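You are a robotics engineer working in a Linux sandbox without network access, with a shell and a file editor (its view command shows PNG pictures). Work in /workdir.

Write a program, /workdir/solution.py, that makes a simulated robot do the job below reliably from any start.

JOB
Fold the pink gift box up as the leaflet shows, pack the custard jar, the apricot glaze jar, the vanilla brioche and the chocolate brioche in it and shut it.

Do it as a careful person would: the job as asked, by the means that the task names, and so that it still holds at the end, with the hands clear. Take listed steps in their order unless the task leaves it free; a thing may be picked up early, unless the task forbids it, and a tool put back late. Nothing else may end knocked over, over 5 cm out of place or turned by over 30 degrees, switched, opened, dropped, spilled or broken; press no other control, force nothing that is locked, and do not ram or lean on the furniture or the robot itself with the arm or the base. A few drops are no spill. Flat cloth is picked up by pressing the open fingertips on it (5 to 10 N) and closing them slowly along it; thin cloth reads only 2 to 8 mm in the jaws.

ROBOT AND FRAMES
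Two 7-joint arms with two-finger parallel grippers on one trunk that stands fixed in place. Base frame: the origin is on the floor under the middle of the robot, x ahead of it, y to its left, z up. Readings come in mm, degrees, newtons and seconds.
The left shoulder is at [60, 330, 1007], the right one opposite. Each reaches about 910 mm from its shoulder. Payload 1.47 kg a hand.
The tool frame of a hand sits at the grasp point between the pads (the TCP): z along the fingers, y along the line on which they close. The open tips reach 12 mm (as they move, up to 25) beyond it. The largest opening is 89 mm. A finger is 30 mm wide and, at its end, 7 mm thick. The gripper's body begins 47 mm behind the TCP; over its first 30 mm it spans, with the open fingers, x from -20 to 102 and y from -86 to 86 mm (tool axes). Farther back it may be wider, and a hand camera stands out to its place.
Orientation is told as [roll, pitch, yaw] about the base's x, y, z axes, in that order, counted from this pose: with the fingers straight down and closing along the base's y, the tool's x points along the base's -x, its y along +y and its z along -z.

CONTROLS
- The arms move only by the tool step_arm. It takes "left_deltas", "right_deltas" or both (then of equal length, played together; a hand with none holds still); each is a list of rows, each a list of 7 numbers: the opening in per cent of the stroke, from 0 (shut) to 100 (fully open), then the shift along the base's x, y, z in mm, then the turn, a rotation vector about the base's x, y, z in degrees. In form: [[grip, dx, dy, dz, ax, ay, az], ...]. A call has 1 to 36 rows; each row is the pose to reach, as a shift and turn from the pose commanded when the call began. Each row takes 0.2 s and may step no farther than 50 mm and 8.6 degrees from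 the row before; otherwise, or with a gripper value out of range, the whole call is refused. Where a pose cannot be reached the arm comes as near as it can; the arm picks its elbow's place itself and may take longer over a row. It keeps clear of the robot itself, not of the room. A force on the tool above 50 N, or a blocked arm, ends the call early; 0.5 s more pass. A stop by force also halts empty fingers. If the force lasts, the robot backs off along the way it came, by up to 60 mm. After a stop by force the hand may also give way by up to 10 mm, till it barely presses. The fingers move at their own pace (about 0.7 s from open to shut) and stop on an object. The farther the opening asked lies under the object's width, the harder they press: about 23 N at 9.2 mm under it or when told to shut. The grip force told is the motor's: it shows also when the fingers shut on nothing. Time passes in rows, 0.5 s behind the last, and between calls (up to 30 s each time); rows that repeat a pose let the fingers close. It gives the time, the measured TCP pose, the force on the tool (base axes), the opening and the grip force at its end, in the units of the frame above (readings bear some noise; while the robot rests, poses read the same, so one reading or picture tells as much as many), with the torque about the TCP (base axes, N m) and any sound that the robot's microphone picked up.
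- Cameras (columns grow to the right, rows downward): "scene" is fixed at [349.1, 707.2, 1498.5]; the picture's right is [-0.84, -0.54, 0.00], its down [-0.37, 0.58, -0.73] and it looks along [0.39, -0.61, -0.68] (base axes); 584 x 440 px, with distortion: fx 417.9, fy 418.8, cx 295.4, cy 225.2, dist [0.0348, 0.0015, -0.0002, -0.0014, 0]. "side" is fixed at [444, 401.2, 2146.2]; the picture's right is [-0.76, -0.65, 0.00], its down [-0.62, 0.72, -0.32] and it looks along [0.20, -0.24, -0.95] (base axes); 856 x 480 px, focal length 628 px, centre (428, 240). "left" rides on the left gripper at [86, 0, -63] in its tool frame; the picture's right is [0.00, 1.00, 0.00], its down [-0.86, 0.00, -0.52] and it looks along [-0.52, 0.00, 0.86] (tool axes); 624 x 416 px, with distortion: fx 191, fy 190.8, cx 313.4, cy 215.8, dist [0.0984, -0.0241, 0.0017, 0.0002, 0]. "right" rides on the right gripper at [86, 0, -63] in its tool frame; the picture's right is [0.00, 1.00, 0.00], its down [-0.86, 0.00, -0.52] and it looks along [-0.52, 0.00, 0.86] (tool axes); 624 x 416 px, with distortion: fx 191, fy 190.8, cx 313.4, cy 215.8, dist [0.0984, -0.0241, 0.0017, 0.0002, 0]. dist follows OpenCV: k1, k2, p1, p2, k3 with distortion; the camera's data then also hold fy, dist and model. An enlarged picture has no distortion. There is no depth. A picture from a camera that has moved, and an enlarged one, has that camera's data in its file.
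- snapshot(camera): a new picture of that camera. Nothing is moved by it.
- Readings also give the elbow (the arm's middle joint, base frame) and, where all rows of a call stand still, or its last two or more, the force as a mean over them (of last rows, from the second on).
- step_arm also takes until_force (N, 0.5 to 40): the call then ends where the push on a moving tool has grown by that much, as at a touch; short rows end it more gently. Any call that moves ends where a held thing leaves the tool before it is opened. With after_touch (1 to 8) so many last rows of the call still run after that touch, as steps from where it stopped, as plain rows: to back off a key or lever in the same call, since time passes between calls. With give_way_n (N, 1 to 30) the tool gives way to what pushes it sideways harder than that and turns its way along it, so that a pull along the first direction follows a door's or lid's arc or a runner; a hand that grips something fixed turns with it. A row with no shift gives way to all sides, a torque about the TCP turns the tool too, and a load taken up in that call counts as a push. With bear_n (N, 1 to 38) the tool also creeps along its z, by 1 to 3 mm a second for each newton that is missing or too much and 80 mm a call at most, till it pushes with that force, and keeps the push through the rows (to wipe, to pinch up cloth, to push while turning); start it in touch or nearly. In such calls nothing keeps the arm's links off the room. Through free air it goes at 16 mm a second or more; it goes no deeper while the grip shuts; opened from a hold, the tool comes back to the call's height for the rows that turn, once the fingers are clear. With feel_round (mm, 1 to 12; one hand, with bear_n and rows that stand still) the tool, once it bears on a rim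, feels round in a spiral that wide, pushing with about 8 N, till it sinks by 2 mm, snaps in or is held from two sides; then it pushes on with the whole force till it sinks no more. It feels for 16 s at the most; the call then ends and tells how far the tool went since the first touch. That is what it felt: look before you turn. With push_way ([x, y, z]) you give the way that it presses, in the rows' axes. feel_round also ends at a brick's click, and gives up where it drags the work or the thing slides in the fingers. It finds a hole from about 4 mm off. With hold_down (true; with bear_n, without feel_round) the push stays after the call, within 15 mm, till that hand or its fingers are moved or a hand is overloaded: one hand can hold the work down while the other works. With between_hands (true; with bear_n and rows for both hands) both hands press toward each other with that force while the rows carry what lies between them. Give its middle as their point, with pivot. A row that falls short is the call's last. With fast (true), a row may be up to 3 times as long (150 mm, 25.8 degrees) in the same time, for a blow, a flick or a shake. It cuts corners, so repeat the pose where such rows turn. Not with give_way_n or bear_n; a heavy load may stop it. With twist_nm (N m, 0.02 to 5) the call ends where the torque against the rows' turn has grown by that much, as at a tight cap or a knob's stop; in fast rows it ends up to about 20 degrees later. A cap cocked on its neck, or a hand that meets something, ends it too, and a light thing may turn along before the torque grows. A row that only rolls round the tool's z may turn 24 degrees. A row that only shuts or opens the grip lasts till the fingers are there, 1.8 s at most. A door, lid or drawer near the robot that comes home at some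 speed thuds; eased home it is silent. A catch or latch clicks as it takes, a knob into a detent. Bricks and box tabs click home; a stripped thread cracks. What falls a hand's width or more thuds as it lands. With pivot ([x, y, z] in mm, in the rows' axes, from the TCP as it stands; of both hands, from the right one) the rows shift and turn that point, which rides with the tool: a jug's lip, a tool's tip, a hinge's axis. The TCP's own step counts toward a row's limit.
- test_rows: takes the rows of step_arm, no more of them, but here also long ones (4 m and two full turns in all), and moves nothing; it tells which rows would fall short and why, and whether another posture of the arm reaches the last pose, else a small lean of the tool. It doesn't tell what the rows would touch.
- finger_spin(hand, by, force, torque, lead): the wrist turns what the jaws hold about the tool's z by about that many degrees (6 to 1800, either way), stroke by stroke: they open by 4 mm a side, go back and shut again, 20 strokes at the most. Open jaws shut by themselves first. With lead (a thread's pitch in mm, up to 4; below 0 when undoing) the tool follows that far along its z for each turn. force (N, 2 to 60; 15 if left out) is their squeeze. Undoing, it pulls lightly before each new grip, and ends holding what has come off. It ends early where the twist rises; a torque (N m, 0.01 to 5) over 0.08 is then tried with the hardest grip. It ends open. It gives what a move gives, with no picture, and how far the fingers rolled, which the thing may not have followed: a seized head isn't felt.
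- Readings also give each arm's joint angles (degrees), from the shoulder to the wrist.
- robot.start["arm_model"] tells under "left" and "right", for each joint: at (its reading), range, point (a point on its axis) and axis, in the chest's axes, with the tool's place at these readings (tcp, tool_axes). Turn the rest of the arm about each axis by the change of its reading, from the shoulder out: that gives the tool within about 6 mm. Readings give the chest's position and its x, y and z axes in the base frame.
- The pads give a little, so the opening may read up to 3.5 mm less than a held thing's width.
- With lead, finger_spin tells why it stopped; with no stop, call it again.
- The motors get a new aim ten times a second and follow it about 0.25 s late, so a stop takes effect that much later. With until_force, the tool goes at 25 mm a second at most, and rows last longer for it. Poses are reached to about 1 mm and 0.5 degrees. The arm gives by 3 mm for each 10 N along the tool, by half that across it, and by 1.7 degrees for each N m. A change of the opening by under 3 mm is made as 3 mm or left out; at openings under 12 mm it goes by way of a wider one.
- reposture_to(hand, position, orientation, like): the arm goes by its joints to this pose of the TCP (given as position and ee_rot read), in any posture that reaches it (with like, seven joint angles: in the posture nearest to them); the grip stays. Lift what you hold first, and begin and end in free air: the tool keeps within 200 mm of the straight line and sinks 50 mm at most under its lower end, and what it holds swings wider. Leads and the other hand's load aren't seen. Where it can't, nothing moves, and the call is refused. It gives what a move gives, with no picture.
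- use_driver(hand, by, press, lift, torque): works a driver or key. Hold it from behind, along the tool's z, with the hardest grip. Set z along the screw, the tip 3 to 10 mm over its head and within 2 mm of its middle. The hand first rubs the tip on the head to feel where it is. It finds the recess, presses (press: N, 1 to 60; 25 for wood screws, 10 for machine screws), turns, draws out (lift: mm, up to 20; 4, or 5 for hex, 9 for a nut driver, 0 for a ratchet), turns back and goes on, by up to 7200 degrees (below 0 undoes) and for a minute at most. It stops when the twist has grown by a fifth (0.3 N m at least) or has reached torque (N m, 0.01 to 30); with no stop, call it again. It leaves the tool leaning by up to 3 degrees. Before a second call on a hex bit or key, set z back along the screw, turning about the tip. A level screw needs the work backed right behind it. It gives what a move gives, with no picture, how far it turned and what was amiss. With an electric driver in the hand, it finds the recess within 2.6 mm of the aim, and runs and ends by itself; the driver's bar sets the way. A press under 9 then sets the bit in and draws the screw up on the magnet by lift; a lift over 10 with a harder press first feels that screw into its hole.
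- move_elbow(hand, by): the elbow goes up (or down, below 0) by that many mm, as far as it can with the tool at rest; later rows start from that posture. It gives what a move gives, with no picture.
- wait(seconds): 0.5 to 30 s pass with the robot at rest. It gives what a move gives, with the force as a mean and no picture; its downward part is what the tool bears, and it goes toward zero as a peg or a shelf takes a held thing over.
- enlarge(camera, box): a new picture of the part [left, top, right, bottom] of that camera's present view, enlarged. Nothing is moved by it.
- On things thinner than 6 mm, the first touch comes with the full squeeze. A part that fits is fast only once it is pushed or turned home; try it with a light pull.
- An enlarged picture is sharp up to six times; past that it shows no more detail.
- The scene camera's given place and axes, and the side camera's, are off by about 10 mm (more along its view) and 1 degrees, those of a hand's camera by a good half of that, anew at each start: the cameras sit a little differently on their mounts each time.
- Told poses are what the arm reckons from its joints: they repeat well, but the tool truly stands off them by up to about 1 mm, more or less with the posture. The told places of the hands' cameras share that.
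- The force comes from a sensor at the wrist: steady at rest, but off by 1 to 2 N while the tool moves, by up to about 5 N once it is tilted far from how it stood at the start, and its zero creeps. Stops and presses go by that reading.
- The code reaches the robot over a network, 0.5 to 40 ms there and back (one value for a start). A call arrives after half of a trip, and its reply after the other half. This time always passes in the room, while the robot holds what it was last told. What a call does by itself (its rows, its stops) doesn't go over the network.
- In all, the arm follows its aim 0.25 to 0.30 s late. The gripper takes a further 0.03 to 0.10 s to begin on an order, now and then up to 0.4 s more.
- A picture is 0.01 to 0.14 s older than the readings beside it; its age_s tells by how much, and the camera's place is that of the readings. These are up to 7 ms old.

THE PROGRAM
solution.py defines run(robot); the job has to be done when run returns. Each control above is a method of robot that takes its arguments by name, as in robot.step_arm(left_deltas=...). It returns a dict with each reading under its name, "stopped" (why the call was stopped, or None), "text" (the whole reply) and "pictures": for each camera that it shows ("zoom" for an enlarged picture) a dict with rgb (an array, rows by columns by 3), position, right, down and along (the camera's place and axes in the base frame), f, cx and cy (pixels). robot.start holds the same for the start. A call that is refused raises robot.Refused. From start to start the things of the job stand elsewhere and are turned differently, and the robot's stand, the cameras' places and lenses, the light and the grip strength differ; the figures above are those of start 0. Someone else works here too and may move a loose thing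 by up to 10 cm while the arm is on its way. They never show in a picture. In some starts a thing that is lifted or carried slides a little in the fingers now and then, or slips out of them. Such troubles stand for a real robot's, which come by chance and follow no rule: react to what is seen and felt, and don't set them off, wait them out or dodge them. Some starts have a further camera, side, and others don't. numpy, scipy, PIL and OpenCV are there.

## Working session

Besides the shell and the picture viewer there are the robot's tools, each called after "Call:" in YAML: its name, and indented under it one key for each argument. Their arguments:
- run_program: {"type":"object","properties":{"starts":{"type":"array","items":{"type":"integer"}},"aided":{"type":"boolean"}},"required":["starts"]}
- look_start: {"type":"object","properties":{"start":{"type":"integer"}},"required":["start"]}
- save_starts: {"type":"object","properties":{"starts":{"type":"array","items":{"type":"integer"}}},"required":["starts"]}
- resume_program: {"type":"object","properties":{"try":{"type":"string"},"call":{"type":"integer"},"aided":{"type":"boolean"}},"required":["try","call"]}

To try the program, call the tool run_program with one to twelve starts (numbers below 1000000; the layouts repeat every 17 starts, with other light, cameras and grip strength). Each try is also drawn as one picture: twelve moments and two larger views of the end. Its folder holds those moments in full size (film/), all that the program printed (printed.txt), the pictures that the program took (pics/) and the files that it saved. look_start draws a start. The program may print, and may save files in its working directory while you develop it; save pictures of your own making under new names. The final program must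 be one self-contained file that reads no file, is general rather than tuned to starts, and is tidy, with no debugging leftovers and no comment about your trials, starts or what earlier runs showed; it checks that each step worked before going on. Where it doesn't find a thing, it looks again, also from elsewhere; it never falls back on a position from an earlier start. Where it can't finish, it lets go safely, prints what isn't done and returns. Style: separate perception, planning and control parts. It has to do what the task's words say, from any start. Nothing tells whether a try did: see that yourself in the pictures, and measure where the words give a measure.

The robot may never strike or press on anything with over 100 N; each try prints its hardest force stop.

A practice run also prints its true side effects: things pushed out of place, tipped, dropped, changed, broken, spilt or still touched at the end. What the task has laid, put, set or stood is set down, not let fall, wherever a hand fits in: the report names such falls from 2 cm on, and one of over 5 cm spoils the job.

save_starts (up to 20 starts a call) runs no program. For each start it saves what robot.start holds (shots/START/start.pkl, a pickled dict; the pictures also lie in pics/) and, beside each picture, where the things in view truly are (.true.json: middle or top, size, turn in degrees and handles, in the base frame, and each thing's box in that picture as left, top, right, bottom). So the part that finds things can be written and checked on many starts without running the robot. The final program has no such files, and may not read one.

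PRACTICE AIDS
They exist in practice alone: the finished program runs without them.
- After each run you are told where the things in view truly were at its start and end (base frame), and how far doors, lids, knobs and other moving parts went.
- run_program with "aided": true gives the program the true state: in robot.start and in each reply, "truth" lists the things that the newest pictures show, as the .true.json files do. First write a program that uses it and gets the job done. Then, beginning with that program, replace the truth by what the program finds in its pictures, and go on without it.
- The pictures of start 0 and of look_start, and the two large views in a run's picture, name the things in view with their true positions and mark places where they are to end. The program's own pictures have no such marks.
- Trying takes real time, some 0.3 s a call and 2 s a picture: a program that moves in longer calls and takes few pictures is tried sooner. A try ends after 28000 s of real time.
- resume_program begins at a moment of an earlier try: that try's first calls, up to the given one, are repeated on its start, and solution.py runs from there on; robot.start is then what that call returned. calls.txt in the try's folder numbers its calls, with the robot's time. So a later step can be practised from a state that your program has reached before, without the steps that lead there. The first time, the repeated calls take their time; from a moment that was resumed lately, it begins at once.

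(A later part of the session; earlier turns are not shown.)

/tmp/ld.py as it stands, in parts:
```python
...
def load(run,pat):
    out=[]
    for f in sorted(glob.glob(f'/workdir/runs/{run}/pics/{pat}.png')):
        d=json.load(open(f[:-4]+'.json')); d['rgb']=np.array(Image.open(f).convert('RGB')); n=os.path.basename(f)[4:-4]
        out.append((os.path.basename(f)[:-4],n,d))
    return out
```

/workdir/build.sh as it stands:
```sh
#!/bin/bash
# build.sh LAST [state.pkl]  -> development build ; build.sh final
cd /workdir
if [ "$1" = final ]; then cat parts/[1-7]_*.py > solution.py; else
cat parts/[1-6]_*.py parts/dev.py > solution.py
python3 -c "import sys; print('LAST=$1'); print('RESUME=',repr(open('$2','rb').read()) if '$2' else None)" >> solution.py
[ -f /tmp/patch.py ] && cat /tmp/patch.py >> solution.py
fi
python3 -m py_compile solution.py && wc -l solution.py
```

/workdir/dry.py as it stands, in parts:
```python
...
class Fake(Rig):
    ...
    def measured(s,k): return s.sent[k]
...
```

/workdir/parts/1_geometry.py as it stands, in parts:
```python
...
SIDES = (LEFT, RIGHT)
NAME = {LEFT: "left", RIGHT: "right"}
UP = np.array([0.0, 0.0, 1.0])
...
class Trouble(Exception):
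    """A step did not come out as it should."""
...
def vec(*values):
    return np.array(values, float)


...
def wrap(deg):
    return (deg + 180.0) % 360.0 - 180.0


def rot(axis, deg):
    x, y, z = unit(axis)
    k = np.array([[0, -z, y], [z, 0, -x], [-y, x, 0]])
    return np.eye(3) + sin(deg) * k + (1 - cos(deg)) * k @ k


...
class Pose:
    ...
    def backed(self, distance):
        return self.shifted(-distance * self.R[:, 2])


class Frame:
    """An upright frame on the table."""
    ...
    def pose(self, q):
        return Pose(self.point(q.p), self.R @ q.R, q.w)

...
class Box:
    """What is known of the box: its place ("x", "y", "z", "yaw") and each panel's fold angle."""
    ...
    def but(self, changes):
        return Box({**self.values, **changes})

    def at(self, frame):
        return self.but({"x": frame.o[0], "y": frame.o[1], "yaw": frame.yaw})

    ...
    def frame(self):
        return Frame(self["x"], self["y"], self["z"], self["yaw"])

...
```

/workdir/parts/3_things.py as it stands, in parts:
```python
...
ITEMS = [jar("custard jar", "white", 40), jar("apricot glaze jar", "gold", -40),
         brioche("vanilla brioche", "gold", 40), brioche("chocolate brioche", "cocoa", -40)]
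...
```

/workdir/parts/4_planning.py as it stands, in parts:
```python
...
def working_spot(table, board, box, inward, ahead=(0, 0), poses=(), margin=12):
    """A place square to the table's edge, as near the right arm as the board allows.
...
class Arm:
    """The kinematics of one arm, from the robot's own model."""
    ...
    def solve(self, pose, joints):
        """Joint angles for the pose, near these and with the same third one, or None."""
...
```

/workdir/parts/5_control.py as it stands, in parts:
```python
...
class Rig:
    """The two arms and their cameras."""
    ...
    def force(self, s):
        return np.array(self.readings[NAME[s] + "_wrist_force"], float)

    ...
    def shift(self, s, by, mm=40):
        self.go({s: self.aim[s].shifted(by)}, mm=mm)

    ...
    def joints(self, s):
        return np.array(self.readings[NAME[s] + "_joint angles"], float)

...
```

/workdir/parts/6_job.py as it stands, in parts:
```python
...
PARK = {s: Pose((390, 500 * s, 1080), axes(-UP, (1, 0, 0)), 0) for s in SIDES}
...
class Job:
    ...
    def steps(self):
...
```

Call:
run_program:
  starts: [0,13,7]
  aided: true

```text
start 0: the program ran to its end; ended at 237 s after 107 calls; force stops 0; side effects: giftbox front is still touched; picture: runs/064_start0/film.png
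truly, at the start (base frame, mm): pink gift box middle [562.0, 131.0, 741.0], turned -84.0 degrees; custard jar middle [673.0, -223.0, 774.0], turned -175.0 degrees; pink gift box inside top [566.0, 132.0, 743.0], turned -84.0 degrees; apricot glaze jar middle [771.0, -304.0, 774.0], turned -175.0 degrees; vanilla brioche middle [762.0, -215.0, 774.0], turned 5.0 degrees; chocolate brioche middle [681.0, -313.0, 774.0], turned 5.0 degrees; pink gift box front wall middle [463.0, 121.0, 741.0], turned to 0.0 degrees (shut 90.0, open 0.0); pink gift box right front ear middle [477.0, -7.0, 741.0], turned to 0.0 degrees (shut 90.0, open 0.0); pink gift box left front ear middle [451.0, 249.0, 741.0], turned to -0.0 degrees (shut 90.0, open 0.0); pink gift box right outer wall middle [576.0, -7.0, 741.0], turned to 0.0 degrees (shut 90.0, open 0.0); pink gift box left outer wall middle [548.0, 270.0, 741.0], turned to 0.0 degrees (shut 90.0, open 0.0); pink gift box right wall top middle [580.0, -46.0, 741.0], turned to 0.0 degrees (shut 90.0, open 0.0); pink gift box back wall middle [661.0, 141.0, 741.0], turned to -0.0 degrees (shut 90.0, open 0.0); pink gift box left wall top middle [544.0, 308.0, 741.0], turned to 0.0 degrees (shut 90.0, open 0.0); pink gift box right inner wall middle [584.0, -84.0, 741.0], turned to 0.0 degrees (shut 90.0, open 0.0); pink gift box right back ear middle [673.0, 13.0, 741.0], turned to 0.0 degrees (shut 90.0, open 0.0)
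truly, at the end (base frame, mm): pink gift box middle [547.0, 121.0, 742.0], turned -90.0 degrees; custard jar middle [673.0, -223.0, 774.0], turned -175.0 degrees; pink gift box inside top [551.0, 121.0, 743.0], turned -90.0 degrees; apricot glaze jar middle [771.0, -304.0, 774.0], turned -175.0 degrees; vanilla brioche middle [762.0, -215.0, 774.0], turned 5.0 degrees; chocolate brioche middle [681.0, -313.0, 774.0], turned 5.0 degrees; pink gift box front wall middle [484.0, 121.0, 777.0], turned to 90.2 degrees (shut 90.0, open 0.0); pink gift box right outer wall middle [548.0, -18.0, 742.0], turned to 0.1 degrees (shut 90.0, open 0.0); pink gift box left lid wing middle [642.0, 240.0, 872.0], turned to 8.6 degrees (shut 90.0, open 0.0); pink gift box right wall top middle [548.0, -56.0, 742.0], turned to 0.0 degrees (shut 90.0, open 0.0); pink gift box back wall middle [621.0, 122.0, 776.0], turned to 74.6 degrees (shut 90.0, open 0.0); pink gift box right back ear middle [622.0, -7.0, 774.0], turned to -1.0 degrees (shut 90.0, open 0.0); pink gift box right inner wall middle [548.0, -95.0, 742.0], turned to -0.0 degrees (shut 90.0, open 0.0); pink gift box right lid wing middle [647.0, 3.0, 871.0], turned to 0.0 degrees (shut 90.0, open 0.0); pink gift box lid middle [646.0, 122.0, 870.0], turned to 0.6 degrees (shut 90.0, open 0.0); pink gift box left front ear middle [483.0, 250.0, 776.0], turned to 0.3 degrees (shut 90.0, open 0.0)
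truly, parts that move: pink gift box front wall turns from 90 (shut) to 0 (open) degrees: 0 at the start, -4.4 to 130.7 on the way, 90.2 at the end; pink gift box right front ear turns from 90 (shut) to 0 (open) degrees: 0 at the start, 0 to 2.6 on the way, 0.3 at the end; pink gift box left front ear turns from 90 (shut) to 0 (open) degrees: -0 at the start, -0 to 0.9 on the way, 0.3 at the end; pink gift box right outer wall turns from 90 (shut) to 0 (open) degrees: 0 at the start, 0 to 0.4 on the way, 0.1 at the end; pink gift box left outer wall turns from 90 (shut) to 0 (open) degrees: 0 at the start, 0 to 0.6 on the way, 0 at the end; pink gift box right wall top turns from 90 (shut) to 0 (open) degrees: 0 at the start, 0 to 0 on the way, 0 at the end; pink gift box back wall turns from 90 (shut) to 0 (open) degrees: -0 at the start, -0.9 to 137.7 on the way, 74.6 at the end; pink gift box left wall top turns from 90 (shut) to 0 (open) degrees: 0 at the start, -0.1 to 0 on the way, -0 at the end
  see #25 box 563.1,130.8,5.8 ag0.98/731 err(1.1,-0.2,-0.2)
survey #25 box 563.1,130.8,5.8 ag0.98/731 err(1.1,-0.2,-0.2)
   z 739.8 edge 462.9 yaw 0.0 [ 727. -275.] [('l', [-5.2, 0.9, 3.8, -0.4, -0.2, 0.6]), ('r', [1.0, -1.8, 1.6, 0.4, 0.5, 0.1]), ('s', [-4.4, 16.6, 7.7, -0.1, -0.0, 0.4])]
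== 1 done: finding the blank and the board resume 24 t=34
  see #29 box 563.2,130.7,5.9 ag0.87/334 err(1.2,-0.3,-0.1)
  see #38 box 545.0,121.2,1.3 ag0.98/727 err(1.0,-0.8,0.3)
  see #63 box 543.3,119.3,0.8 ag0.98/645 err(1.3,-0.7,-0.2) back=79 lid=0/1 Lbe=-1/-1 Lw=9/9 Rbe=-0/-1
== 2 done: folding the back wall resume 62 t=131
  see #83 box 556.0,117.4,5.7 ag0.98/547 err(1.0,-0.6,-0.3) front=79/77 back=77 lid=1/1
== 3 done: folding the front wall resume 82 t=205
  see #96 box 549.2,120.3,0.3 ag0.99/433 err(2.2,-0.7,0.3) back=75/75 lid=0/1 Lfe=-1/0 Lbe=-1
   #98 test left hand would fall short: 3 (row 2: the arm is stretched; short by 6.0 mm and 5.0 degrees; no clear posture reaches the last pose from here; it does with the tool turne
   #100 test left hand would fall short: 3 (row 2: the arm is stretched; short by 6.0 mm and 5.0 degrees; no clear posture reaches the last pose from here; it does with the tool turne
   #102 test left hand would fall short: 3 (row 2: the arm is stretched; short by 6.0 mm and 5.0 degrees; no clear posture reaches the last pose from here; it does with the tool turne
   #104 test left hand would fall short: 3 (row 2: the arm is stretched; short by 6.0 mm and 5.0 degrees; no clear posture reaches the last pose from here; it does with the tool turne
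   #106 test left hand would fall short: 3 (row 2: the arm is stretched; short by 6.0 mm and 6.0 degrees; no clear posture reaches the last pose from here; it does with the tool turne
   #108 test left hand would fall short: 3 (row 2: the arm is stretched; short by 6.0 mm and 6.0 degrees; no clear posture reaches the last pose from here; it does with the tool turne
TROUBLE folding the left ears the left arm cannot follow its path line [1440, 1423]

start 13: the program ran to its end; ended at 567 s after 253 calls; force stops 0; side effects: giftbox front is still touched; giftbox right inner is still touched; picture: runs/064_start13/film.png
truly, at the start (base frame, mm): pink gift box middle [526.0, 304.0, 741.0], turned -103.0 degrees; custard jar middle [689.0, -92.0, 774.0], turned 33.0 degrees; pink gift box inside top [530.0, 303.0, 743.0], turned -103.0 degrees; apricot glaze jar middle [565.0, -65.0, 774.0], turned 33.0 degrees; vanilla brioche middle [613.0, -141.0, 774.0], turned -147.0 degrees; chocolate brioche middle [640.0, -16.0, 774.0], turned -147.0 degrees; pink gift box front wall middle [429.0, 326.0, 741.0], turned to 0.0 degrees (shut 90.0, open 0.0); pink gift box right front ear middle [402.0, 200.0, 741.0], turned to -0.0 degrees (shut 90.0, open 0.0); pink gift box right outer wall middle [495.0, 168.0, 741.0], turned to 0.0 degrees (shut 90.0, open 0.0); small serving board middle [627.0, -79.0, 746.0], turned 33.0 degrees; pink gift box left front ear middle [459.0, 451.0, 741.0], turned to -0.0 degrees (shut 90.0, open 0.0); pink gift box right wall top middle [487.0, 130.0, 741.0], turned to 0.0 degrees (shut 90.0, open 0.0); pink gift box right inner wall middle [478.0, 93.0, 741.0], turned to 0.0 degrees (shut 90.0, open 0.0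); pink gift box left outer wall middle [557.0, 439.0, 741.0], turned to 0.0 degrees (shut 90.0, open 0.0); pink gift box back wall middle [623.0, 282.0, 741.0], turned to -0.0 degrees (shut 90.0, open 0.0); pink gift box right back ear middle [593.0, 157.0, 741.0], turned to 0.0 degrees (shut 90.0, open 0.0)
truly, at the end (base frame, mm): pink gift box middle [491.0, 250.0, 741.0], turned -90.0 degrees; custard jar middle [689.0, -92.0, 774.0], turned 33.0 degrees; pink gift box inside top [495.0, 250.0, 743.0], turned -90.0 degrees; apricot glaze jar middle [565.0, -65.0, 774.0], turned 33.0 degrees; vanilla brioche middle [613.0, -141.0, 774.0], turned -147.0 degrees; chocolate brioche middle [640.0, -16.0, 774.0], turned -147.0 degrees; pink gift box right wall top middle [491.0, 148.0, 814.0], turned to 67.2 degrees (shut 90.0, open 0.0); pink gift box right inner wall middle [491.0, 165.0, 783.0], turned to 90.9 degrees (shut 90.0, open 0.0); pink gift box right outer wall middle [491.0, 146.0, 777.0], turned to 88.5 degrees (shut 90.0, open 0.0); pink gift box right front ear middle [456.0, 150.0, 776.0], turned to 89.5 degrees (shut 90.0, open 0.0); pink gift box left front ear middle [456.0, 350.0, 776.0], turned to 89.6 degrees (shut 90.0, open 0.0); pink gift box right back ear middle [527.0, 150.0, 776.0], turned to 89.5 degrees (shut 90.0, open 0.0); pink gift box front wall middle [427.0, 250.0, 777.0], turned to 90.2 degrees (shut 90.0, open 0.0); pink gift box left inner wall middle [491.0, 347.0, 777.0], turned to 85.5 degrees (shut 90.0, open 0.0); pink gift box left wall top middle [491.0, 350.0, 812.0], turned to 93.9 degrees (shut 90.0, open 0.0); pink gift box left outer wall middle [491.0, 354.0, 777.0], turned to 89.6 degrees (shut 90.0, open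 0.0)
truly, parts that move: pink gift box front wall turns from 90 (shut) to 0 (open) degrees: 0 at the start, -4.7 to 134.2 on the way, 90.2 at the end; pink gift box right front ear turns from 90 (shut) to 0 (open) degrees: -0 at the start, -0.3 to 138.3 on the way, 89.5 at the end; pink gift box right outer wall turns from 90 (shut) to 0 (open) degrees: 0 at the start, 0 to 90.4 on the way, 88.5 at the end; pink gift box left front ear turns from 90 (shut) to 0 (open) degrees: -0 at the start, -0.4 to 140.3 on the way, 89.6 at the end; pink gift box right wall top turns from 90 (shut) to 0 (open) degrees: 0 at the start, 0 to 99 on the way, 67.2 at the end; pink gift box right inner wall turns from 90 (shut) to 0 (open) degrees: 0 at the start, 0 to 109.7 on the way, 90.9 at the end; pink gift box left outer wall turns from 90 (shut) to 0 (open) degrees: 0 at the start, 0 to 90.4 on the way, 89.6 at the end; pink gift box back wall turns from 90 (shut) to 0 (open) degrees: -0 at the start, -1 to 137.6 on the way, 89.6 at the end
  see #27 box 526.3,303.6,-12.7 ag0.98/662 err(0.3,-0.4,0.3)
survey #27 box 526.3,303.6,-12.7 ag0.98/662 err(0.3,-0.4,0.3)
   z 739.9 edge 363.2 yaw -0.0 [629. -87.] [('l', [3.5, 1.6, 4.5, -0.3, -0.5, 0.5]), ('r', [2.4, 6.4, 3.2, -0.4, 0.3, -0.3]), ('s', [-12.1, -11.2, 14.4, 0.6, -0.9, 0.3])]
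== 1 done: finding the blank and the board resume 26 t=39
  see #31 box 526.4,304.0,-13.0 ag0.87/299 err(0.4,-0.0,0.0)
  see #40 box 449.2,239.4,-1.3 ag0.99/695 err(1.2,-0.6,-0.3)
  see #44 box 449.3,239.8,-1.4 ag0.91/328 err(1.3,-0.2,-0.4)
  see #52 box 437.9,227.9,0.4 ag0.99/694 err(0.9,-0.1,0.4)
  see #77 box 436.8,227.1,-0.2 ag0.97/580 err(0.8,0.1,-0.2) back=79 lid=0/1 Lbe=-1/-1 Lw=8/8 Rbe=-1/-1
== 2 done: folding the back wall resume 76 t=156
  see #81 box 436.6,227.2,-0.4 ag0.94/285 err(0.6,0.2,-0.4)
  see #89 box 439.1,229.3,-0.1 ag0.98/581 err(1.1,0.3,-0.1)
  see #109 box 446.0,229.0,2.6 ag0.98/531 err(1.0,0.0,-0.4) front=80/80 back=77 lid=0/1
== 3 done: folding the front wall resume 108 t=248
  see #122 box 472.9,244.8,-0.4 ag0.99/361 err(0.9,-0.2,-0.4) back=75/74 lid=-0/1 Lfe=1/-0 Lbe=-2
  see #149 box 473.0,243.9,-0.3 ag0.98/582 err(1.0,-0.1,-0.3) front=79/80 back=71 lid=-1/0 Lfe=82/82 Lbe=81/82 Lw=-6/-5
== 4 done: folding the left ears resume 148 t=336
  see #162 box 470.7,330.2,-0.1 ag0.96/327 err(-0.3,-0.8,-0.1) back=71/70 lid=-1/0 Rfe=-3/-0 Rbe=-1
  see #181 box 471.5,331.7,-0.0 ag0.96/591 err(0.5,-0.3,-0.0) front=80/80 back=69 lid=-2/0 Rfe=82/82 Rbe=81/83 Rw=-0/0
== 5 done: folding the right ears resume 180 t=416
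  see #197 box 546.8,294.8,0.2 ag0.97/602 err(0.8,-0.2,0.2) front=80/80 back=69 lid=-2/0
   #224 step heard: click, click
  see #232 box 548.8,295.6,-0.1 ag0.92/539 err(0.8,-0.4,-0.1) lid=1/-0 Lo=91/90 Lt=90/94 (Li=90/86) (Rfe=90/82)
== 6 done: folding the left wall resume 231 t=520
   #241 test right hand would fall short: 16, 17, 18, 19 (row 15: the arm is stretched; short by 8.0 mm and 8.0 degrees; another posture of the arm reaches the last pose)
   #254 step right hand out of reach, approached as far as the arm can: row 1 (row 1: the arm can't take that pose from this posture; short by 0.0 mm and 4.0 degrees)
TROUBLE folding the right wall a pose is out of reach line [1539, 1501]

start 7: the program ran to its end; ended at 46 s after 33 calls; force stops 1, the hardest at 59 N; side effects: giftbox right side is still touched; giftbox left inner is still touched; picture: runs/064_start7/film.png
truly, at the start (base frame, mm): pink gift box middle [467.0, 119.0, 741.0], turned -60.0 degrees; custard jar middle [463.0, -233.0, 774.0], turned 173.0 degrees; pink gift box inside top [470.0, 121.0, 743.0], turned -60.0 degrees; apricot glaze jar middle [541.0, -333.0, 774.0], turned 173.0 degrees; vanilla brioche middle [552.0, -244.0, 774.0], turned -7.0 degrees; chocolate brioche middle [452.0, -323.0, 774.0], turned -7.0 degrees; small serving board middle [502.0, -283.0, 746.0], turned 173.0 degrees; pink gift box front wall middle [381.0, 70.0, 741.0], turned to 0.0 degrees (shut 90.0, open 0.0); pink gift box right front ear middle [446.0, -42.0, 741.0], turned to -0.0 degrees (shut 90.0, open 0.0); pink gift box right outer wall middle [536.0, -2.0, 741.0], turned to 0.0 degrees (shut 90.0, open 0.0); pink gift box right wall top middle [555.0, -35.0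, 741.0], turned to 0.0 degrees (shut 90.0, open 0.0); pink gift box right back ear middle [616.0, 56.0, 741.0], turned to 0.0 degrees (shut 90.0, open 0.0); pink gift box back wall middle [553.0, 168.0, 741.0], turned to -0.0 degrees (shut 90.0, open 0.0); pink gift box right inner wall middle [574.0, -69.0, 741.0], turned to 0.0 degrees (shut 90.0, open 0.0); pink gift box left front ear middle [318.0, 182.0, 741.0], turned to -0.0 degrees (shut 90.0, open 0.0); pink gift box left outer wall middle [398.0, 240.0, 741.0], turned to 0.0 degrees (shut 90.0, open 0.0)
truly, at the end (base frame, mm): pink gift box middle [468.0, 119.0, 742.0], turned -60.0 degrees; custard jar middle [463.0, -233.0, 774.0], turned 173.0 degrees; pink gift box inside top [472.0, 121.0, 743.0], turned -60.0 degrees; apricot glaze jar middle [541.0, -333.0, 774.0], turned 173.0 degrees; vanilla brioche middle [552.0, -244.0, 774.0], turned -7.0 degrees; chocolate brioche middle [452.0, -323.0, 774.0], turned -7.0 degrees; pink gift box right outer wall middle [537.0, -1.0, 741.0], turned to -0.0 degrees (shut 90.0, open 0.0); pink gift box left inner wall middle [360.0, 306.0, 741.0], turned to 0.3 degrees (shut 90.0, open 0.0); pink gift box left wall top middle [379.0, 273.0, 742.0], turned to -0.3 degrees (shut 90.0, open 0.0); pink gift box right wall top middle [557.0, -35.0, 742.0], turned to 0.0 degrees (shut 90.0, open 0.0); pink gift box left outer wall middle [399.0, 240.0, 742.0], turned to 0.0 degrees (shut 90.0, open 0.0); pink gift box right inner wall middle [576.0, -68.0, 742.0], turned to -0.0 degrees (shut 90.0, open 0.0); pink gift box right back ear middle [617.0, 56.0, 742.0], turned to 0.0 degrees (shut 90.0, open 0.0); pink gift box right front ear middle [447.0, -42.0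, 742.0], turned to 0.0 degrees (shut 90.0, open 0.0); pink gift box left back ear middle [489.0, 280.0, 742.0], turned to 0.0 degrees (shut 90.0, open 0.0); pink gift box left front ear middle [319.0, 182.0, 742.0], turned to 0.0 degrees (shut 90.0, open 0.0)
truly, parts that move: pink gift box front wall turns from 90 (shut) to 0 (open) degrees: 0 at the start, 0 to 0 on the way, 0 at the end; pink gift box right front ear turns from 90 (shut) to 0 (open) degrees: -0 at the start, -0 to -0 on the way, 0 at the end; pink gift box right outer wall turns from 90 (shut) to 0 (open) degrees: 0 at the start, 0 to 0 on the way, -0 at the end; pink gift box right wall top turns from 90 (shut) to 0 (open) degrees: 0 at the start, 0 to 0 on the way, 0 at the end; pink gift box right back ear turns from 90 (shut) to 0 (open) degrees: 0 at the start, 0 to 0 on the way, 0 at the end; pink gift box back wall turns from 90 (shut) to 0 (open) degrees: -0 at the start, -0 to -0 on the way, -0 at the end; pink gift box right inner wall turns from 90 (shut) to 0 (open) degrees: 0 at the start, 0 to 0 on the way, -0 at the end; pink gift box left front ear turns from 90 (shut) to 0 (open) degrees: -0 at the start, -0 to -0 on the way, 0 at the end
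   #5 step right hand out of reach, approached as far as the arm can: row 10 (row 10: joint 2, 7 at its end ; short by 5.0 mm and 3.0 degrees)
  see #27 box 467.2,119.5,29.6 ag0.98/813 err(0.2,0.5,-0.4)
survey #27 box 467.2,119.5,29.6 ag0.98/813 err(0.2,0.5,-0.4)
   z 740.0 edge 312.5 yaw -0.1 [ 499. -292.] [('l', [-0.6, 2.2, -2.2, -0.6, -0.3, 0.1]), ('r', [1.3, -1.5, -5.4, -0.2, 0.3, 0.0]), ('s', [-0.5, -11.2, 3.1, -0.8, -0.5, 0.5])]
== 1 done: finding the blank and the board resume 26 t=37
  see #31 box 467.7,118.7,29.7 ag0.91/419 err(0.7,-0.3,-0.3)
   #34 step stopped in row 2 (left hand): the force on the tool passed its limit at 59 N (the readings are from after the stop); 
TROUBLE folding the back wall stopped in row 2 (left hand): the force on the tool passed its limit at 59 N (the readings are from after the stop); the commanded pose is now the measured one line [1345, 1335]
```

```bash
cd /workdir; sed -n '1335p;1501p' solution.py; tail -n 6 runs/064_start7/calls.txt | cut -c1-420; python3 - <<'E'
import pickle,numpy as np
for i in range(17):
    st=pickle.load(open(f'shots/{i}/start.pkl','rb')); print(i,st['chest position'],np.round(st['left_joint angles']),np.round(st['right_joint angles']))
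m=st['arm_model']['right']
for k in m: print(k,m[k])
E
```

```text
                rig.go({s: [drag_pose(s, f, -2) for f in path] for s in SIDES}, mm=10)
        rig.grip({s: 40})
28 42.1 s snapshot
29 42.2 s snapshot
30 42.2 s enlarge
31 43.3 s step_arm
32 44.7 s step_arm
33 45.6 s step_arm
0 [-0.1, 0.0, 1007.1] [  27.   -6.    2.  114.    0.   72. -150.] [  74.  -44.  -40.  124.  -27.   93. -139.]
1 [-0.1, -0.0, 1007.1] [  40.  -13.  -14.  122.   -3.   71. -153.] [  81.  -34.  -45.  117.  -23.   88. -139.]
2 [0.0, -0.0, 1006.9] [ 123.  -35.  -95.  102.  -36.   77. -143.] [  83.  -18.  -51.  121.  -15.   72. -142.]
3 [-0.2, -0.0, 1007.0] [  60.  -21.  -32.  120.  -11.   78. -148.] [  30.   -5.   -0.  108.   -0.   77. -150.]
4 [-0.0, 0.1, 1007.0] [  81.  -49.  -44.  125.  -32.   94. -134.] [  23.   -3.    4.  106.    0.   77. -153.]
5 [0.0, -0.0, 1006.9] [  39.  -18.  -15.  120.   -5.   78. -154.] [  71.  -21.  -57.  118.  -18.   74. -160.]
6 [-0.0, 0.2, 1006.9] [  40.   -7.    1.  105.    0.   81. -138.] [-65. -13.  42. 123.   9.  67. 152.]
7 [0.1, 0.0, 1007.0] [  21.    4.   15.  110.   -1.   66. -144.] [  84.  -33.  -76.  118.  -33.   74. -160.]
8 [0.1, -0.1, 1007.1] [  40.  -11.  -13.  123.   -3.   68. -152.] [  89.  -46.  -63.  127.  -40.   82. -137.]
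9 [0.1, 0.1, 1006.9] [  78.  -48.  -50.  125.  -35.   90. -141.] [  26.   -2.    5.  111.    0.   72. -148.]
10 [0.0, -0.0, 1006.9] [  36.   -9.    4.  113.    1.   76. -140.] [  73.  -46.  -41.  127.  -28.   90. -139.]
11 [-0.0, 0.0, 1006.8] [  85.  -36.  -48.  118.  -26.   88. -136.] [-19.   8. -18. 100.   3.  72. 142.]
12 [0.1, -0.1, 1007.1] [  53.  -25.  -27.  119.  -11.   84. -151.] [  22.   -2.    4.  106.    0.   76. -153.]
13 [-0.2, 0.2, 1006.8] [  31.  -28.  -19.  129.   -9.   78. -164.] [  43.   -8.  -13.  113.   -2.   74. -150.]
14 [-0.1, -0.0, 1007.1] [  38.  -21.  -15.  119.   -5.   81. -156.] [-26.   8. -15.  99.   2.  74. 138.]
15 [-0.0, 0.1, 1007.0] [  59.  -11.  -28.  112.   -5.   77. -148.] [  79.  -34.  -47.  124.  -24.   82. -138.]
16 [-0.1, 0.0, 1007.0] [  61.  -28.  -33.  119.  -15.   85. -148.] [   6.    7.   22.  105.   -3.   69. -151.]
at [6.3, 6.84, 22.24, 105.05, -2.77, 68.61, -150.6]
range [[-175.0, 175.0], [-116.0, 118.0], [-175.0, 175.0], [-3.0, 181.0], [-175.0, 175.0], [-95.0, 178.0], [-175.0, 175.0]]
point [[60.0, -330.0, 0.0], [60.0, -330.0, 0.0], [94.7, -326.2, 290.9], [140.5, -301.1, 285.1], [444.7, -133.9, 232.4], [444.7, -133.9, 232.4], [511.0, -96.6, 135.5]]
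axis [[0.0, 0.0, 1.0], [-0.1097, 0.994, 0.0], [0.1184, 0.0131, 0.9929], [-0.4751, 0.8788, 0.0451], [0.8113, 0.4573, -0.3643], [-0.491, 0.8712, 0.0], [0.0003, 0.0002, -1.0]]
slides [False, False, False, False, False, False, False]
tcp [511.0, -96.6, -14.3]
tool_axes [[-1.0, -0.0001, -0.0003], [-0.0001, 1.0, 0.0002], [0.0003, 0.0002, -1.0]]
```

View /workdir/runs/064_start7/film.png

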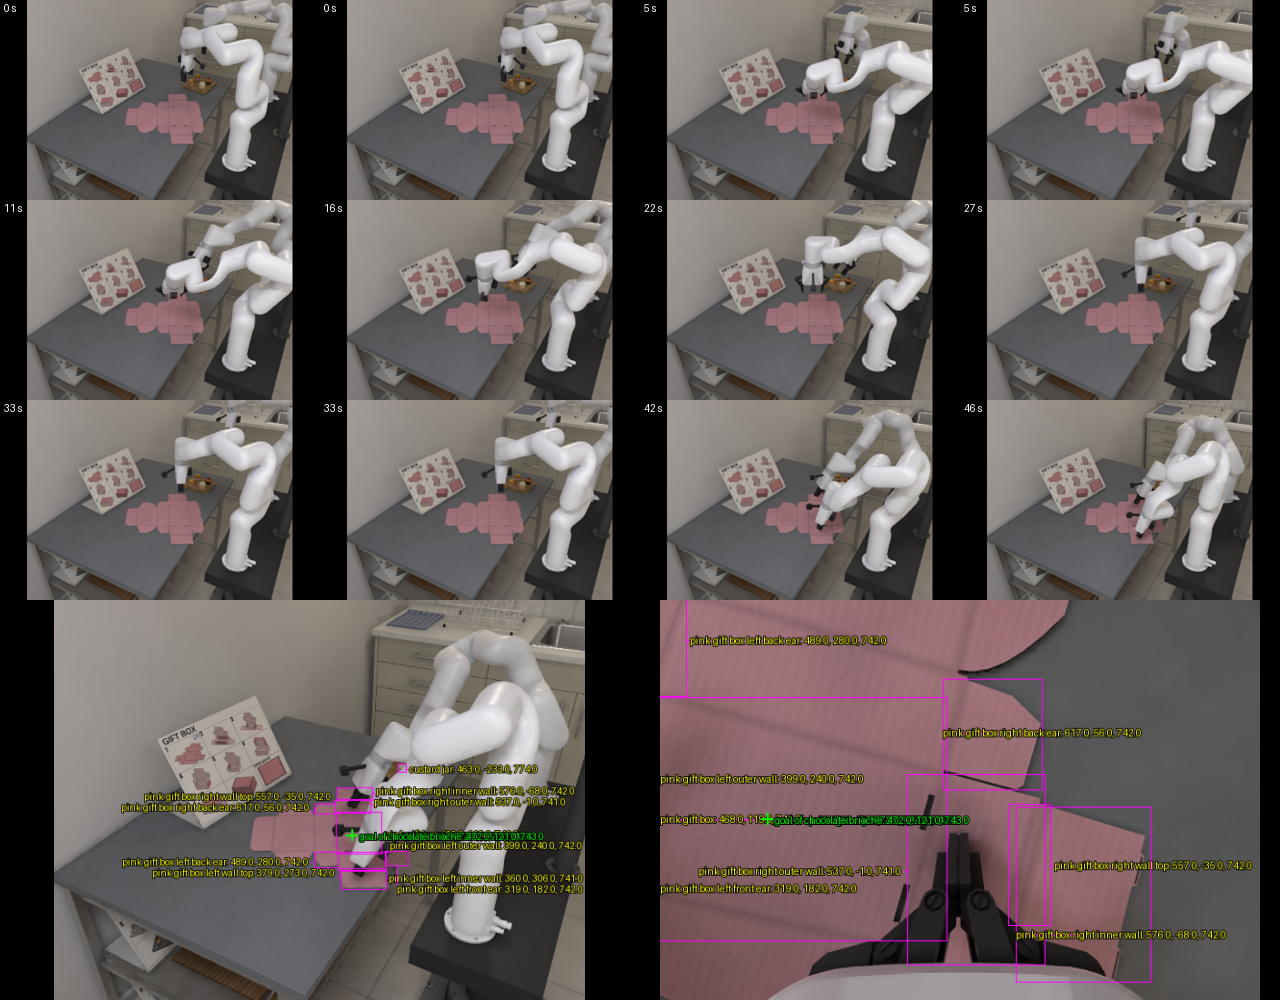

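```bash
cd /workdir; cat > /tmp/patch.py <<'E'
_go=Rig.go
def go(self,paths,frame=None,mm=40,deg=8,carrying=False):
    if mm==10 and len(paths)==2:
        rows=self.rows(self.sent,paths,10,8)
        for r in rows[:8]:
            _go(self,r); print([ (np.round(self.force(s)).tolist(),np.round(self.measured(s).p-r[s].p,1).tolist()) for s in SIDES],np.round(r[1].p),np.round(self.joints(1)))
        raise Trouble("x")
    _go(self,paths,frame,mm,deg,carrying); print("go",[ (np.round(self.force(s)).tolist(),np.round(self.measured(s).p-self.aim[s].p,1).tolist()) for s in SIDES],np.round(self.aim[1].p),np.round(self.joints(1)))
Rig.go=go
E
./build.sh 2 runs/064_start7/state1.pkl
```

```text
1799 solution.py
```

Call:
resume_program:
  try: "064_start7"
  call: 26
  aided: true

```text
start 7: the program ran to its end; ended at 46 s after 8 calls; force stops 1, the hardest at 53 N; side effects: giftbox right side is still touched; giftbox left inner is still touched; picture: runs/065_start7/film.png
truly, at the start (base frame, mm): pink gift box middle [467.0, 119.0, 741.0], turned -60.0 degrees; custard jar middle [463.0, -233.0, 774.0], turned 173.0 degrees; pink gift box inside top [470.0, 121.0, 743.0], turned -60.0 degrees; apricot glaze jar middle [541.0, -333.0, 774.0], turned 173.0 degrees; vanilla brioche middle [552.0, -244.0, 774.0], turned -7.0 degrees; chocolate brioche middle [452.0, -323.0, 774.0], turned -7.0 degrees; small serving board middle [502.0, -283.0, 746.0], turned 173.0 degrees; pink gift box front wall middle [381.0, 70.0, 741.0], turned to 0.0 degrees (shut 90.0, open 0.0); pink gift box right front ear middle [446.0, -42.0, 741.0], turned to -0.0 degrees (shut 90.0, open 0.0); pink gift box right outer wall middle [536.0, -2.0, 741.0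], turned to 0.0 degrees (shut 90.0, open 0.0); pink gift box right wall top middle [555.0, -35.0, 741.0], turned to 0.0 degrees (shut 90.0, open 0.0); pink gift box right back ear middle [616.0, 56.0, 741.0], turned to 0.0 degrees (shut 90.0, open 0.0); pink gift box back wall middle [553.0, 168.0, 741.0], turned to -0.0 degrees (shut 90.0, open 0.0); pink gift box right inner wall middle [574.0, -69.0, 741.0], turned to 0.0 degrees (shut 90.0, open 0.0); pink gift box left front ear middle [318.0, 182.0, 741.0], turned to -0.0 degrees (shut 90.0, open 0.0); pink gift box left outer wall middle [398.0, 240.0, 741.0], turned to 0.0 degrees (shut 90.0, open 0.0)
truly, at the end (base frame, mm): pink gift box middle [468.0, 119.0, 742.0], turned -60.0 degrees; custard jar middle [463.0, -233.0, 774.0], turned 173.0 degrees; pink gift box inside top [472.0, 121.0, 743.0], turned -60.0 degrees; apricot glaze jar middle [541.0, -333.0, 774.0], turned 173.0 degrees; vanilla brioche middle [552.0, -244.0, 774.0], turned -7.0 degrees; chocolate brioche middle [452.0, -323.0, 774.0], turned -7.0 degrees; pink gift box right outer wall middle [537.0, -1.0, 741.0], turned to -0.0 degrees (shut 90.0, open 0.0); pink gift box left inner wall middle [361.0, 307.0, 741.0], turned to 0.2 degrees (shut 90.0, open 0.0); pink gift box left wall top middle [380.0, 273.0, 742.0], turned to -0.3 degrees (shut 90.0, open 0.0); pink gift box right wall top middle [557.0, -35.0, 741.0], turned to 0.0 degrees (shut 90.0, open 0.0); pink gift box left outer wall middle [399.0, 240.0, 742.0], turned to 0.0 degrees (shut 90.0, open 0.0); pink gift box right inner wall middle [576.0, -68.0, 742.0], turned to -0.0 degrees (shut 90.0, open 0.0); pink gift box right back ear middle [617.0, 56.0, 742.0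], turned to 0.0 degrees (shut 90.0, open 0.0); pink gift box right front ear middle [447.0, -41.0, 742.0], turned to 0.0 degrees (shut 90.0, open 0.0); pink gift box left back ear middle [489.0, 280.0, 742.0], turned to 0.0 degrees (shut 90.0, open 0.0); pink gift box left front ear middle [319.0, 182.0, 742.0], turned to 0.0 degrees (shut 90.0, open 0.0)
truly, parts that move: pink gift box front wall turns from 90 (shut) to 0 (open) degrees: 0 at the start, 0 to 0 on the way, 0 at the end; pink gift box right front ear turns from 90 (shut) to 0 (open) degrees: -0 at the start, -0 to -0 on the way, 0 at the end; pink gift box right outer wall turns from 90 (shut) to 0 (open) degrees: 0 at the start, 0 to 0 on the way, -0 at the end; pink gift box right wall top turns from 90 (shut) to 0 (open) degrees: 0 at the start, 0 to 0 on the way, 0 at the end; pink gift box right back ear turns from 90 (shut) to 0 (open) degrees: 0 at the start, 0 to 0 on the way, 0 at the end; pink gift box back wall turns from 90 (shut) to 0 (open) degrees: -0 at the start, -0 to -0 on the way, -0 at the end; pink gift box right inner wall turns from 90 (shut) to 0 (open) degrees: 0 at the start, 0 to 0 on the way, -0 at the end; pink gift box left front ear turns from 90 (shut) to 0 (open) degrees: -0 at the start, -0 to -0 on the way, 0 at the end
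go [([0.0, -0.0, -0.0], [0.0, 0.2, 0.1]), ([1.0, 0.0, 1.0], [0.4, 0.1, -0.1])] [374. 300. 827.] [ 18. -23. -18. 171. -24.  18.  22.]
  see #6 box 467.6,118.7,29.7 ag0.92/405 err(0.6,-0.3,-0.3)
go [([0.0, -0.0, 0.0], [0.4, -0.1, 0.3]), ([1.0, -1.0, 1.0], [0.8, -0.5, 0.1])] [374. 300. 779.] [ 11.  -8. -13. 171. -31.   3.  28.]
go [([-10.0, 6.0, 36.0], [0.2, -0.7, 4.9]), ([-1.0, -1.0, 9.0], [1.6, -0.2, 6.8])] [374. 300. 765.] [  3.  -5.  -7. 170. -40.   0.  36.]
   #9 step stopped in row 1 (left hand): the force on the tool passed its limit at 53 N (the readings are from after the stop); 
TROUBLE folding the back wall stopped in row 1 (left hand): the force on the tool passed its limit at 53 N (the readings are from after the stop); the commanded pose is now the measured one line [1345, 1335]
```

```bash
cd /workdir; rm /tmp/patch.py; cat > reach.py <<'E'
"offline: joint comfort of every move for several edges and boards"
import sys,glob,pickle,inspect,numpy as np
code=''.join(open(f).read() for f in sorted(glob.glob('/workdir/parts/[1-6]_*.py'))); exec(compile(code,'sol','exec'))
LINES=code.split('\n'); ONLY=sys.argv[1:]; OUT={}
st=pickle.load(open('/workdir/shots/0/start.pkl','rb'))
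chest, turn = np.array(st["chest position"]), np.array(st["chest axes"]).T
ARM={k: Arm(st["arm_model"][NAME[k]], chest, turn) for k in SIDES}
def plain(k,q):
    "J4 and J6 with the elbow up; stretch as a negative J4"
    a=ARM[k]; reach=q.backed(247).p-a.shoulder; az=np.degrees(np.arctan2(reach[1],reach[0])); keep=a.range; a.range=keep*0+(-400,400); r=[]
    for roll,bend in ((0,70),(0,-40),(100,50),(-100,50)):
        j=a.solve(q,(az,10,0,100,roll,bend,0))
        if j is not None and j[3]>20 and abs(wrap(j[0]-az))<90 and -95<j[5]<178: r.append(j)
    a.range=keep
    return min(r,key=lambda j:abs(j[4])) if r else None
class Fake(Rig):
    def __init__(s): s.readings=st; s.arm=ARM; s.sent=dict(PARK); s.aim=dict(PARK); s.clicks=0; s.on=False
    def measured(s,k): return s.sent[k]
    def go(s,paths,frame=None,mm=40,deg=8,carrying=False):
        for k,path in paths.items():
            path=[frame.pose(q) if frame else q for q in (path if isinstance(path,list) else [path])]
            s.sent[k]=s.aim[k]=path[-1]
            if not s.on: continue
            fr=[f for f in inspect.stack(0) if f.filename=='sol' and isinstance(f.frame.f_locals.get('self'),Job)][0]
            for q in path[::len(path)//4+1]+path[-1:]:
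                j=plain(k,q); bad=None
                if j is None: bad=(99,"X")
                elif j[3]>158: bad=(j[3]-158,f"fold{j[3]:.0f}")
                elif j[3]<42: bad=(42-j[3],f"far{j[3]:.0f}")
                elif abs(j[4])>100: bad=(1,f"r{j[4]:.0f}b{j[5]:.0f}")
                if bad:
                    d=OUT.setdefault((STEP,fr.lineno,NAME[k][0]),{}); d[TAG]=max(d.get(TAG,(0,"")),bad)
    def feel(s,k,by,force): s.shift(k,np.array(by)*(0.4 if force>5 or force==2 else 1))
    def wait(s,t): pass
    def fly(s,poses,frame=None): s.go(poses,frame)
    def prepare(s,k,path,frame): s.go({k:path[0]},frame)
    def snapshot(s,c): return None
require=lambda c,m:None
find_item=lambda *a:None
if __name__=="__main__":
  for TAG,(e,bx,by) in {"a":(305,500,-283),"b":(305,482,-124),"c":(363,627,-78),"d":(463,722,-264),"e":(440,600,-100)}.items():
    job=Job.__new__(Job); job.rig=Fake(); job.packed={}
    job.table=Frame(e,0,740,0); job.board=np.array([(-1,1),(1,1),(1,-1),(-1,-1.)])*90@rot(UP,20)[:2,:2].T+(bx,by); job.box=Box(dict(x=520,y=180,z=740,yaw=0))
    job.glance=lambda folds=None:None; job.bring_to_edge=lambda:None
    job.box=job.box.at(working_spot(job.table,job.board,job.box,80,margin=18))
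    FEET={it:vec(bx+a,by+b,752) for it,(a,b) in zip(ITEMS,((45,45),(-45,-45),(45,-45),(-45,45)))}
    job.locate=lambda views,item,near,reach:FEET[item]
    AFTER={1:{"lid":0.5,("wing",1):9},2:{"front":79},3:{"back":72}}; spots=[]
    for i,(name,step) in list(enumerate(job.steps()))[1:]:
        STEP=i+1; job.rig.on=not ONLY or str(STEP) in ONLY
        step(); job.box=job.box.but(AFTER.get(i,{}))
        if i<7: spots.append("%.0f,%.0f,%.0f"%(job.box["x"],job.box["y"],job.box["yaw"]))
    print(TAG,*spots)
  for (stp,ln,k),d in sorted(OUT.items()): print(stp,k,LINES[ln-1].strip()[:60].ljust(60)," ".join(t+":"+b[1] for t,b in d.items()))
E
time python3 reach.py 2 3 4 5 6 7 8 10 12 13 14
```

```text
a 385,120,0 385,120,0 470,120,0 470,140,0 585,120,0 490,120,0
b 385,225,0 385,225,0 470,255,0 470,275,0 554,260,0 490,230,0
c 443,240,0 443,240,0 470,245,0 470,320,0 550,275,0 490,235,0
d 543,120,0 543,120,0 547,120,0 547,125,0 585,120,0 581,120,0
e 520,255,0 520,255,0 524,255,0 524,325,0 553,265,0 558,250,0
2 r self.rig.fly({s: LOOK[s] for s in sides}, above)             a:fold163
2 l rig.prepare(LEFT, [beside.shifted((0, 0, 130)), beside] + ar e:far33
2 l rig.go({LEFT: beside}, frame)                                e:X
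2 l rig.go({LEFT: arc(back_push, first, 142, 4)}, frame, mm=15)  e:far36
2 l rig.go({LEFT: [back_push(68).shifted(d) for d in ((0, 80, 20 e:X
3 r self.rig.fly({s: LOOK[s] for s in sides}, above)             a:fold163
4 l rig.go({LEFT: arc(turn, self.box["wing", LEFT], -24) + arc(t d:X e:X
4 l rig.go({LEFT: turn(-5, 30).backed(80)}, frame)               e:far32
4 l rig.prepare(s, [push(first).shifted(out + 110 * UP), push(fi b:X c:X e:X
4 l rig.go({s: [push(first).shifted(out), push(first)]}, frame)  b:X c:X e:X
4 l rig.go({s: arc(push, first, 142, 8)}, frame, mm=12)          b:X c:X
4 l rig.shift(s, 100 * UP)                                       b:X
5 l rig.prepare(s, [front_pinch(s, angle, 45, 190), front_pinch( a:fold158
6 l rig.prepare(s, [front_pinch(s, angle, 45, 190), front_pinch( a:fold158
6 l rig.prepare(s, rising + [frame.local_pose(spot.pose(q)) for  b:X c:X e:X
6 l rig.go({s: lift(first).backed(60), -s: tipped}, frame, deg=3 b:X c:X e:X
8 r rig.go({RIGHT: [grasp_pose(p, 0, item.tilt, item.squeeze) fo e:far25
8 r rig.feel(RIGHT, -28 * UP, 2)                                 e:X
8 r rig.grip({RIGHT: item.width + 9})                            e:X
8 r rig.go({RIGHT: [grasp_pose(p, 0, item.tilt, item.width + 9)  e:far38
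10 r rig.go({RIGHT: [grasp_pose(p, 0, item.tilt, item.squeeze) fo e:far26
10 r rig.feel(RIGHT, -28 * UP, 2)                                 e:far33
10 r rig.grip({RIGHT: item.width + 9})                            e:far33
10 r rig.go({RIGHT: [grasp_pose(p, 0, item.tilt, item.width + 9)  e:far37
12 l rig.prepare(LEFT, [wall_pinch(-60, 170, 30), wall_pinch(-10, a:fold165 b:fold171 c:fold171 e:fold159
12 l rig.go({LEFT: [wall_pinch(-45, 130, 30), wall_pinch(-10, 50, a:fold164 b:fold171 c:fold171 e:fold158
12 l rig.grip({LEFT: 0})                                          b:fold166 c:fold166
12 l rig.shift(LEFT, -3 * UP)                                     b:fold165 c:fold166
12 r rig.prepare(RIGHT, [near.backed(90), near] + over, frame)    d:far36 e:X
12 r rig.go({RIGHT: near}, frame)                                 e:X
12 r rig.grip({RIGHT: 0})                                         e:X
12 r rig.go({RIGHT: over}, frame, mm=10)                          a:r155b93 e:X
12 r rig.go({RIGHT: back}, frame)                                 a:r155b93
12 l rig.grip({s: 30 for s in SIDES})                             b:fold165 c:fold166
12 l rig.go({RIGHT: back[-1].opened(30).backed(90), LEFT: wall_pi a:fold166 b:fold172 c:fold172 e:fold159
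13 l rig.prepare(s, [near[s].backed(90), near[s]] + bend[s] + fol d:X e:X
13 r rig.prepare(s, [near[s].backed(90), near[s]] + bend[s] + fol d:far37 e:X
13 r rig.go(near, frame)                                          e:far41
13 r rig.grip({s: 0 for s in SIDES})                              e:far41
13 r rig.go(bend, frame, mm=10)                                   e:far41
14 r rig.go({RIGHT: ready.shifted((-60, -110, 30))}, self.box.fra a:fold173 d:fold162
real	0m29.218s
user	0m29.116s
sys	0m0.228s
```

```bash
cd /workdir; cat > /tmp/patch.py <<'E'
FILM=(4,40,(0,-100,50),130,[("outer",-1),("top",-1),("inner",-1),"back"],"right")
E
./build.sh 7 runs/064_start13/state6.pkl
```

```text
1791 solution.py
```

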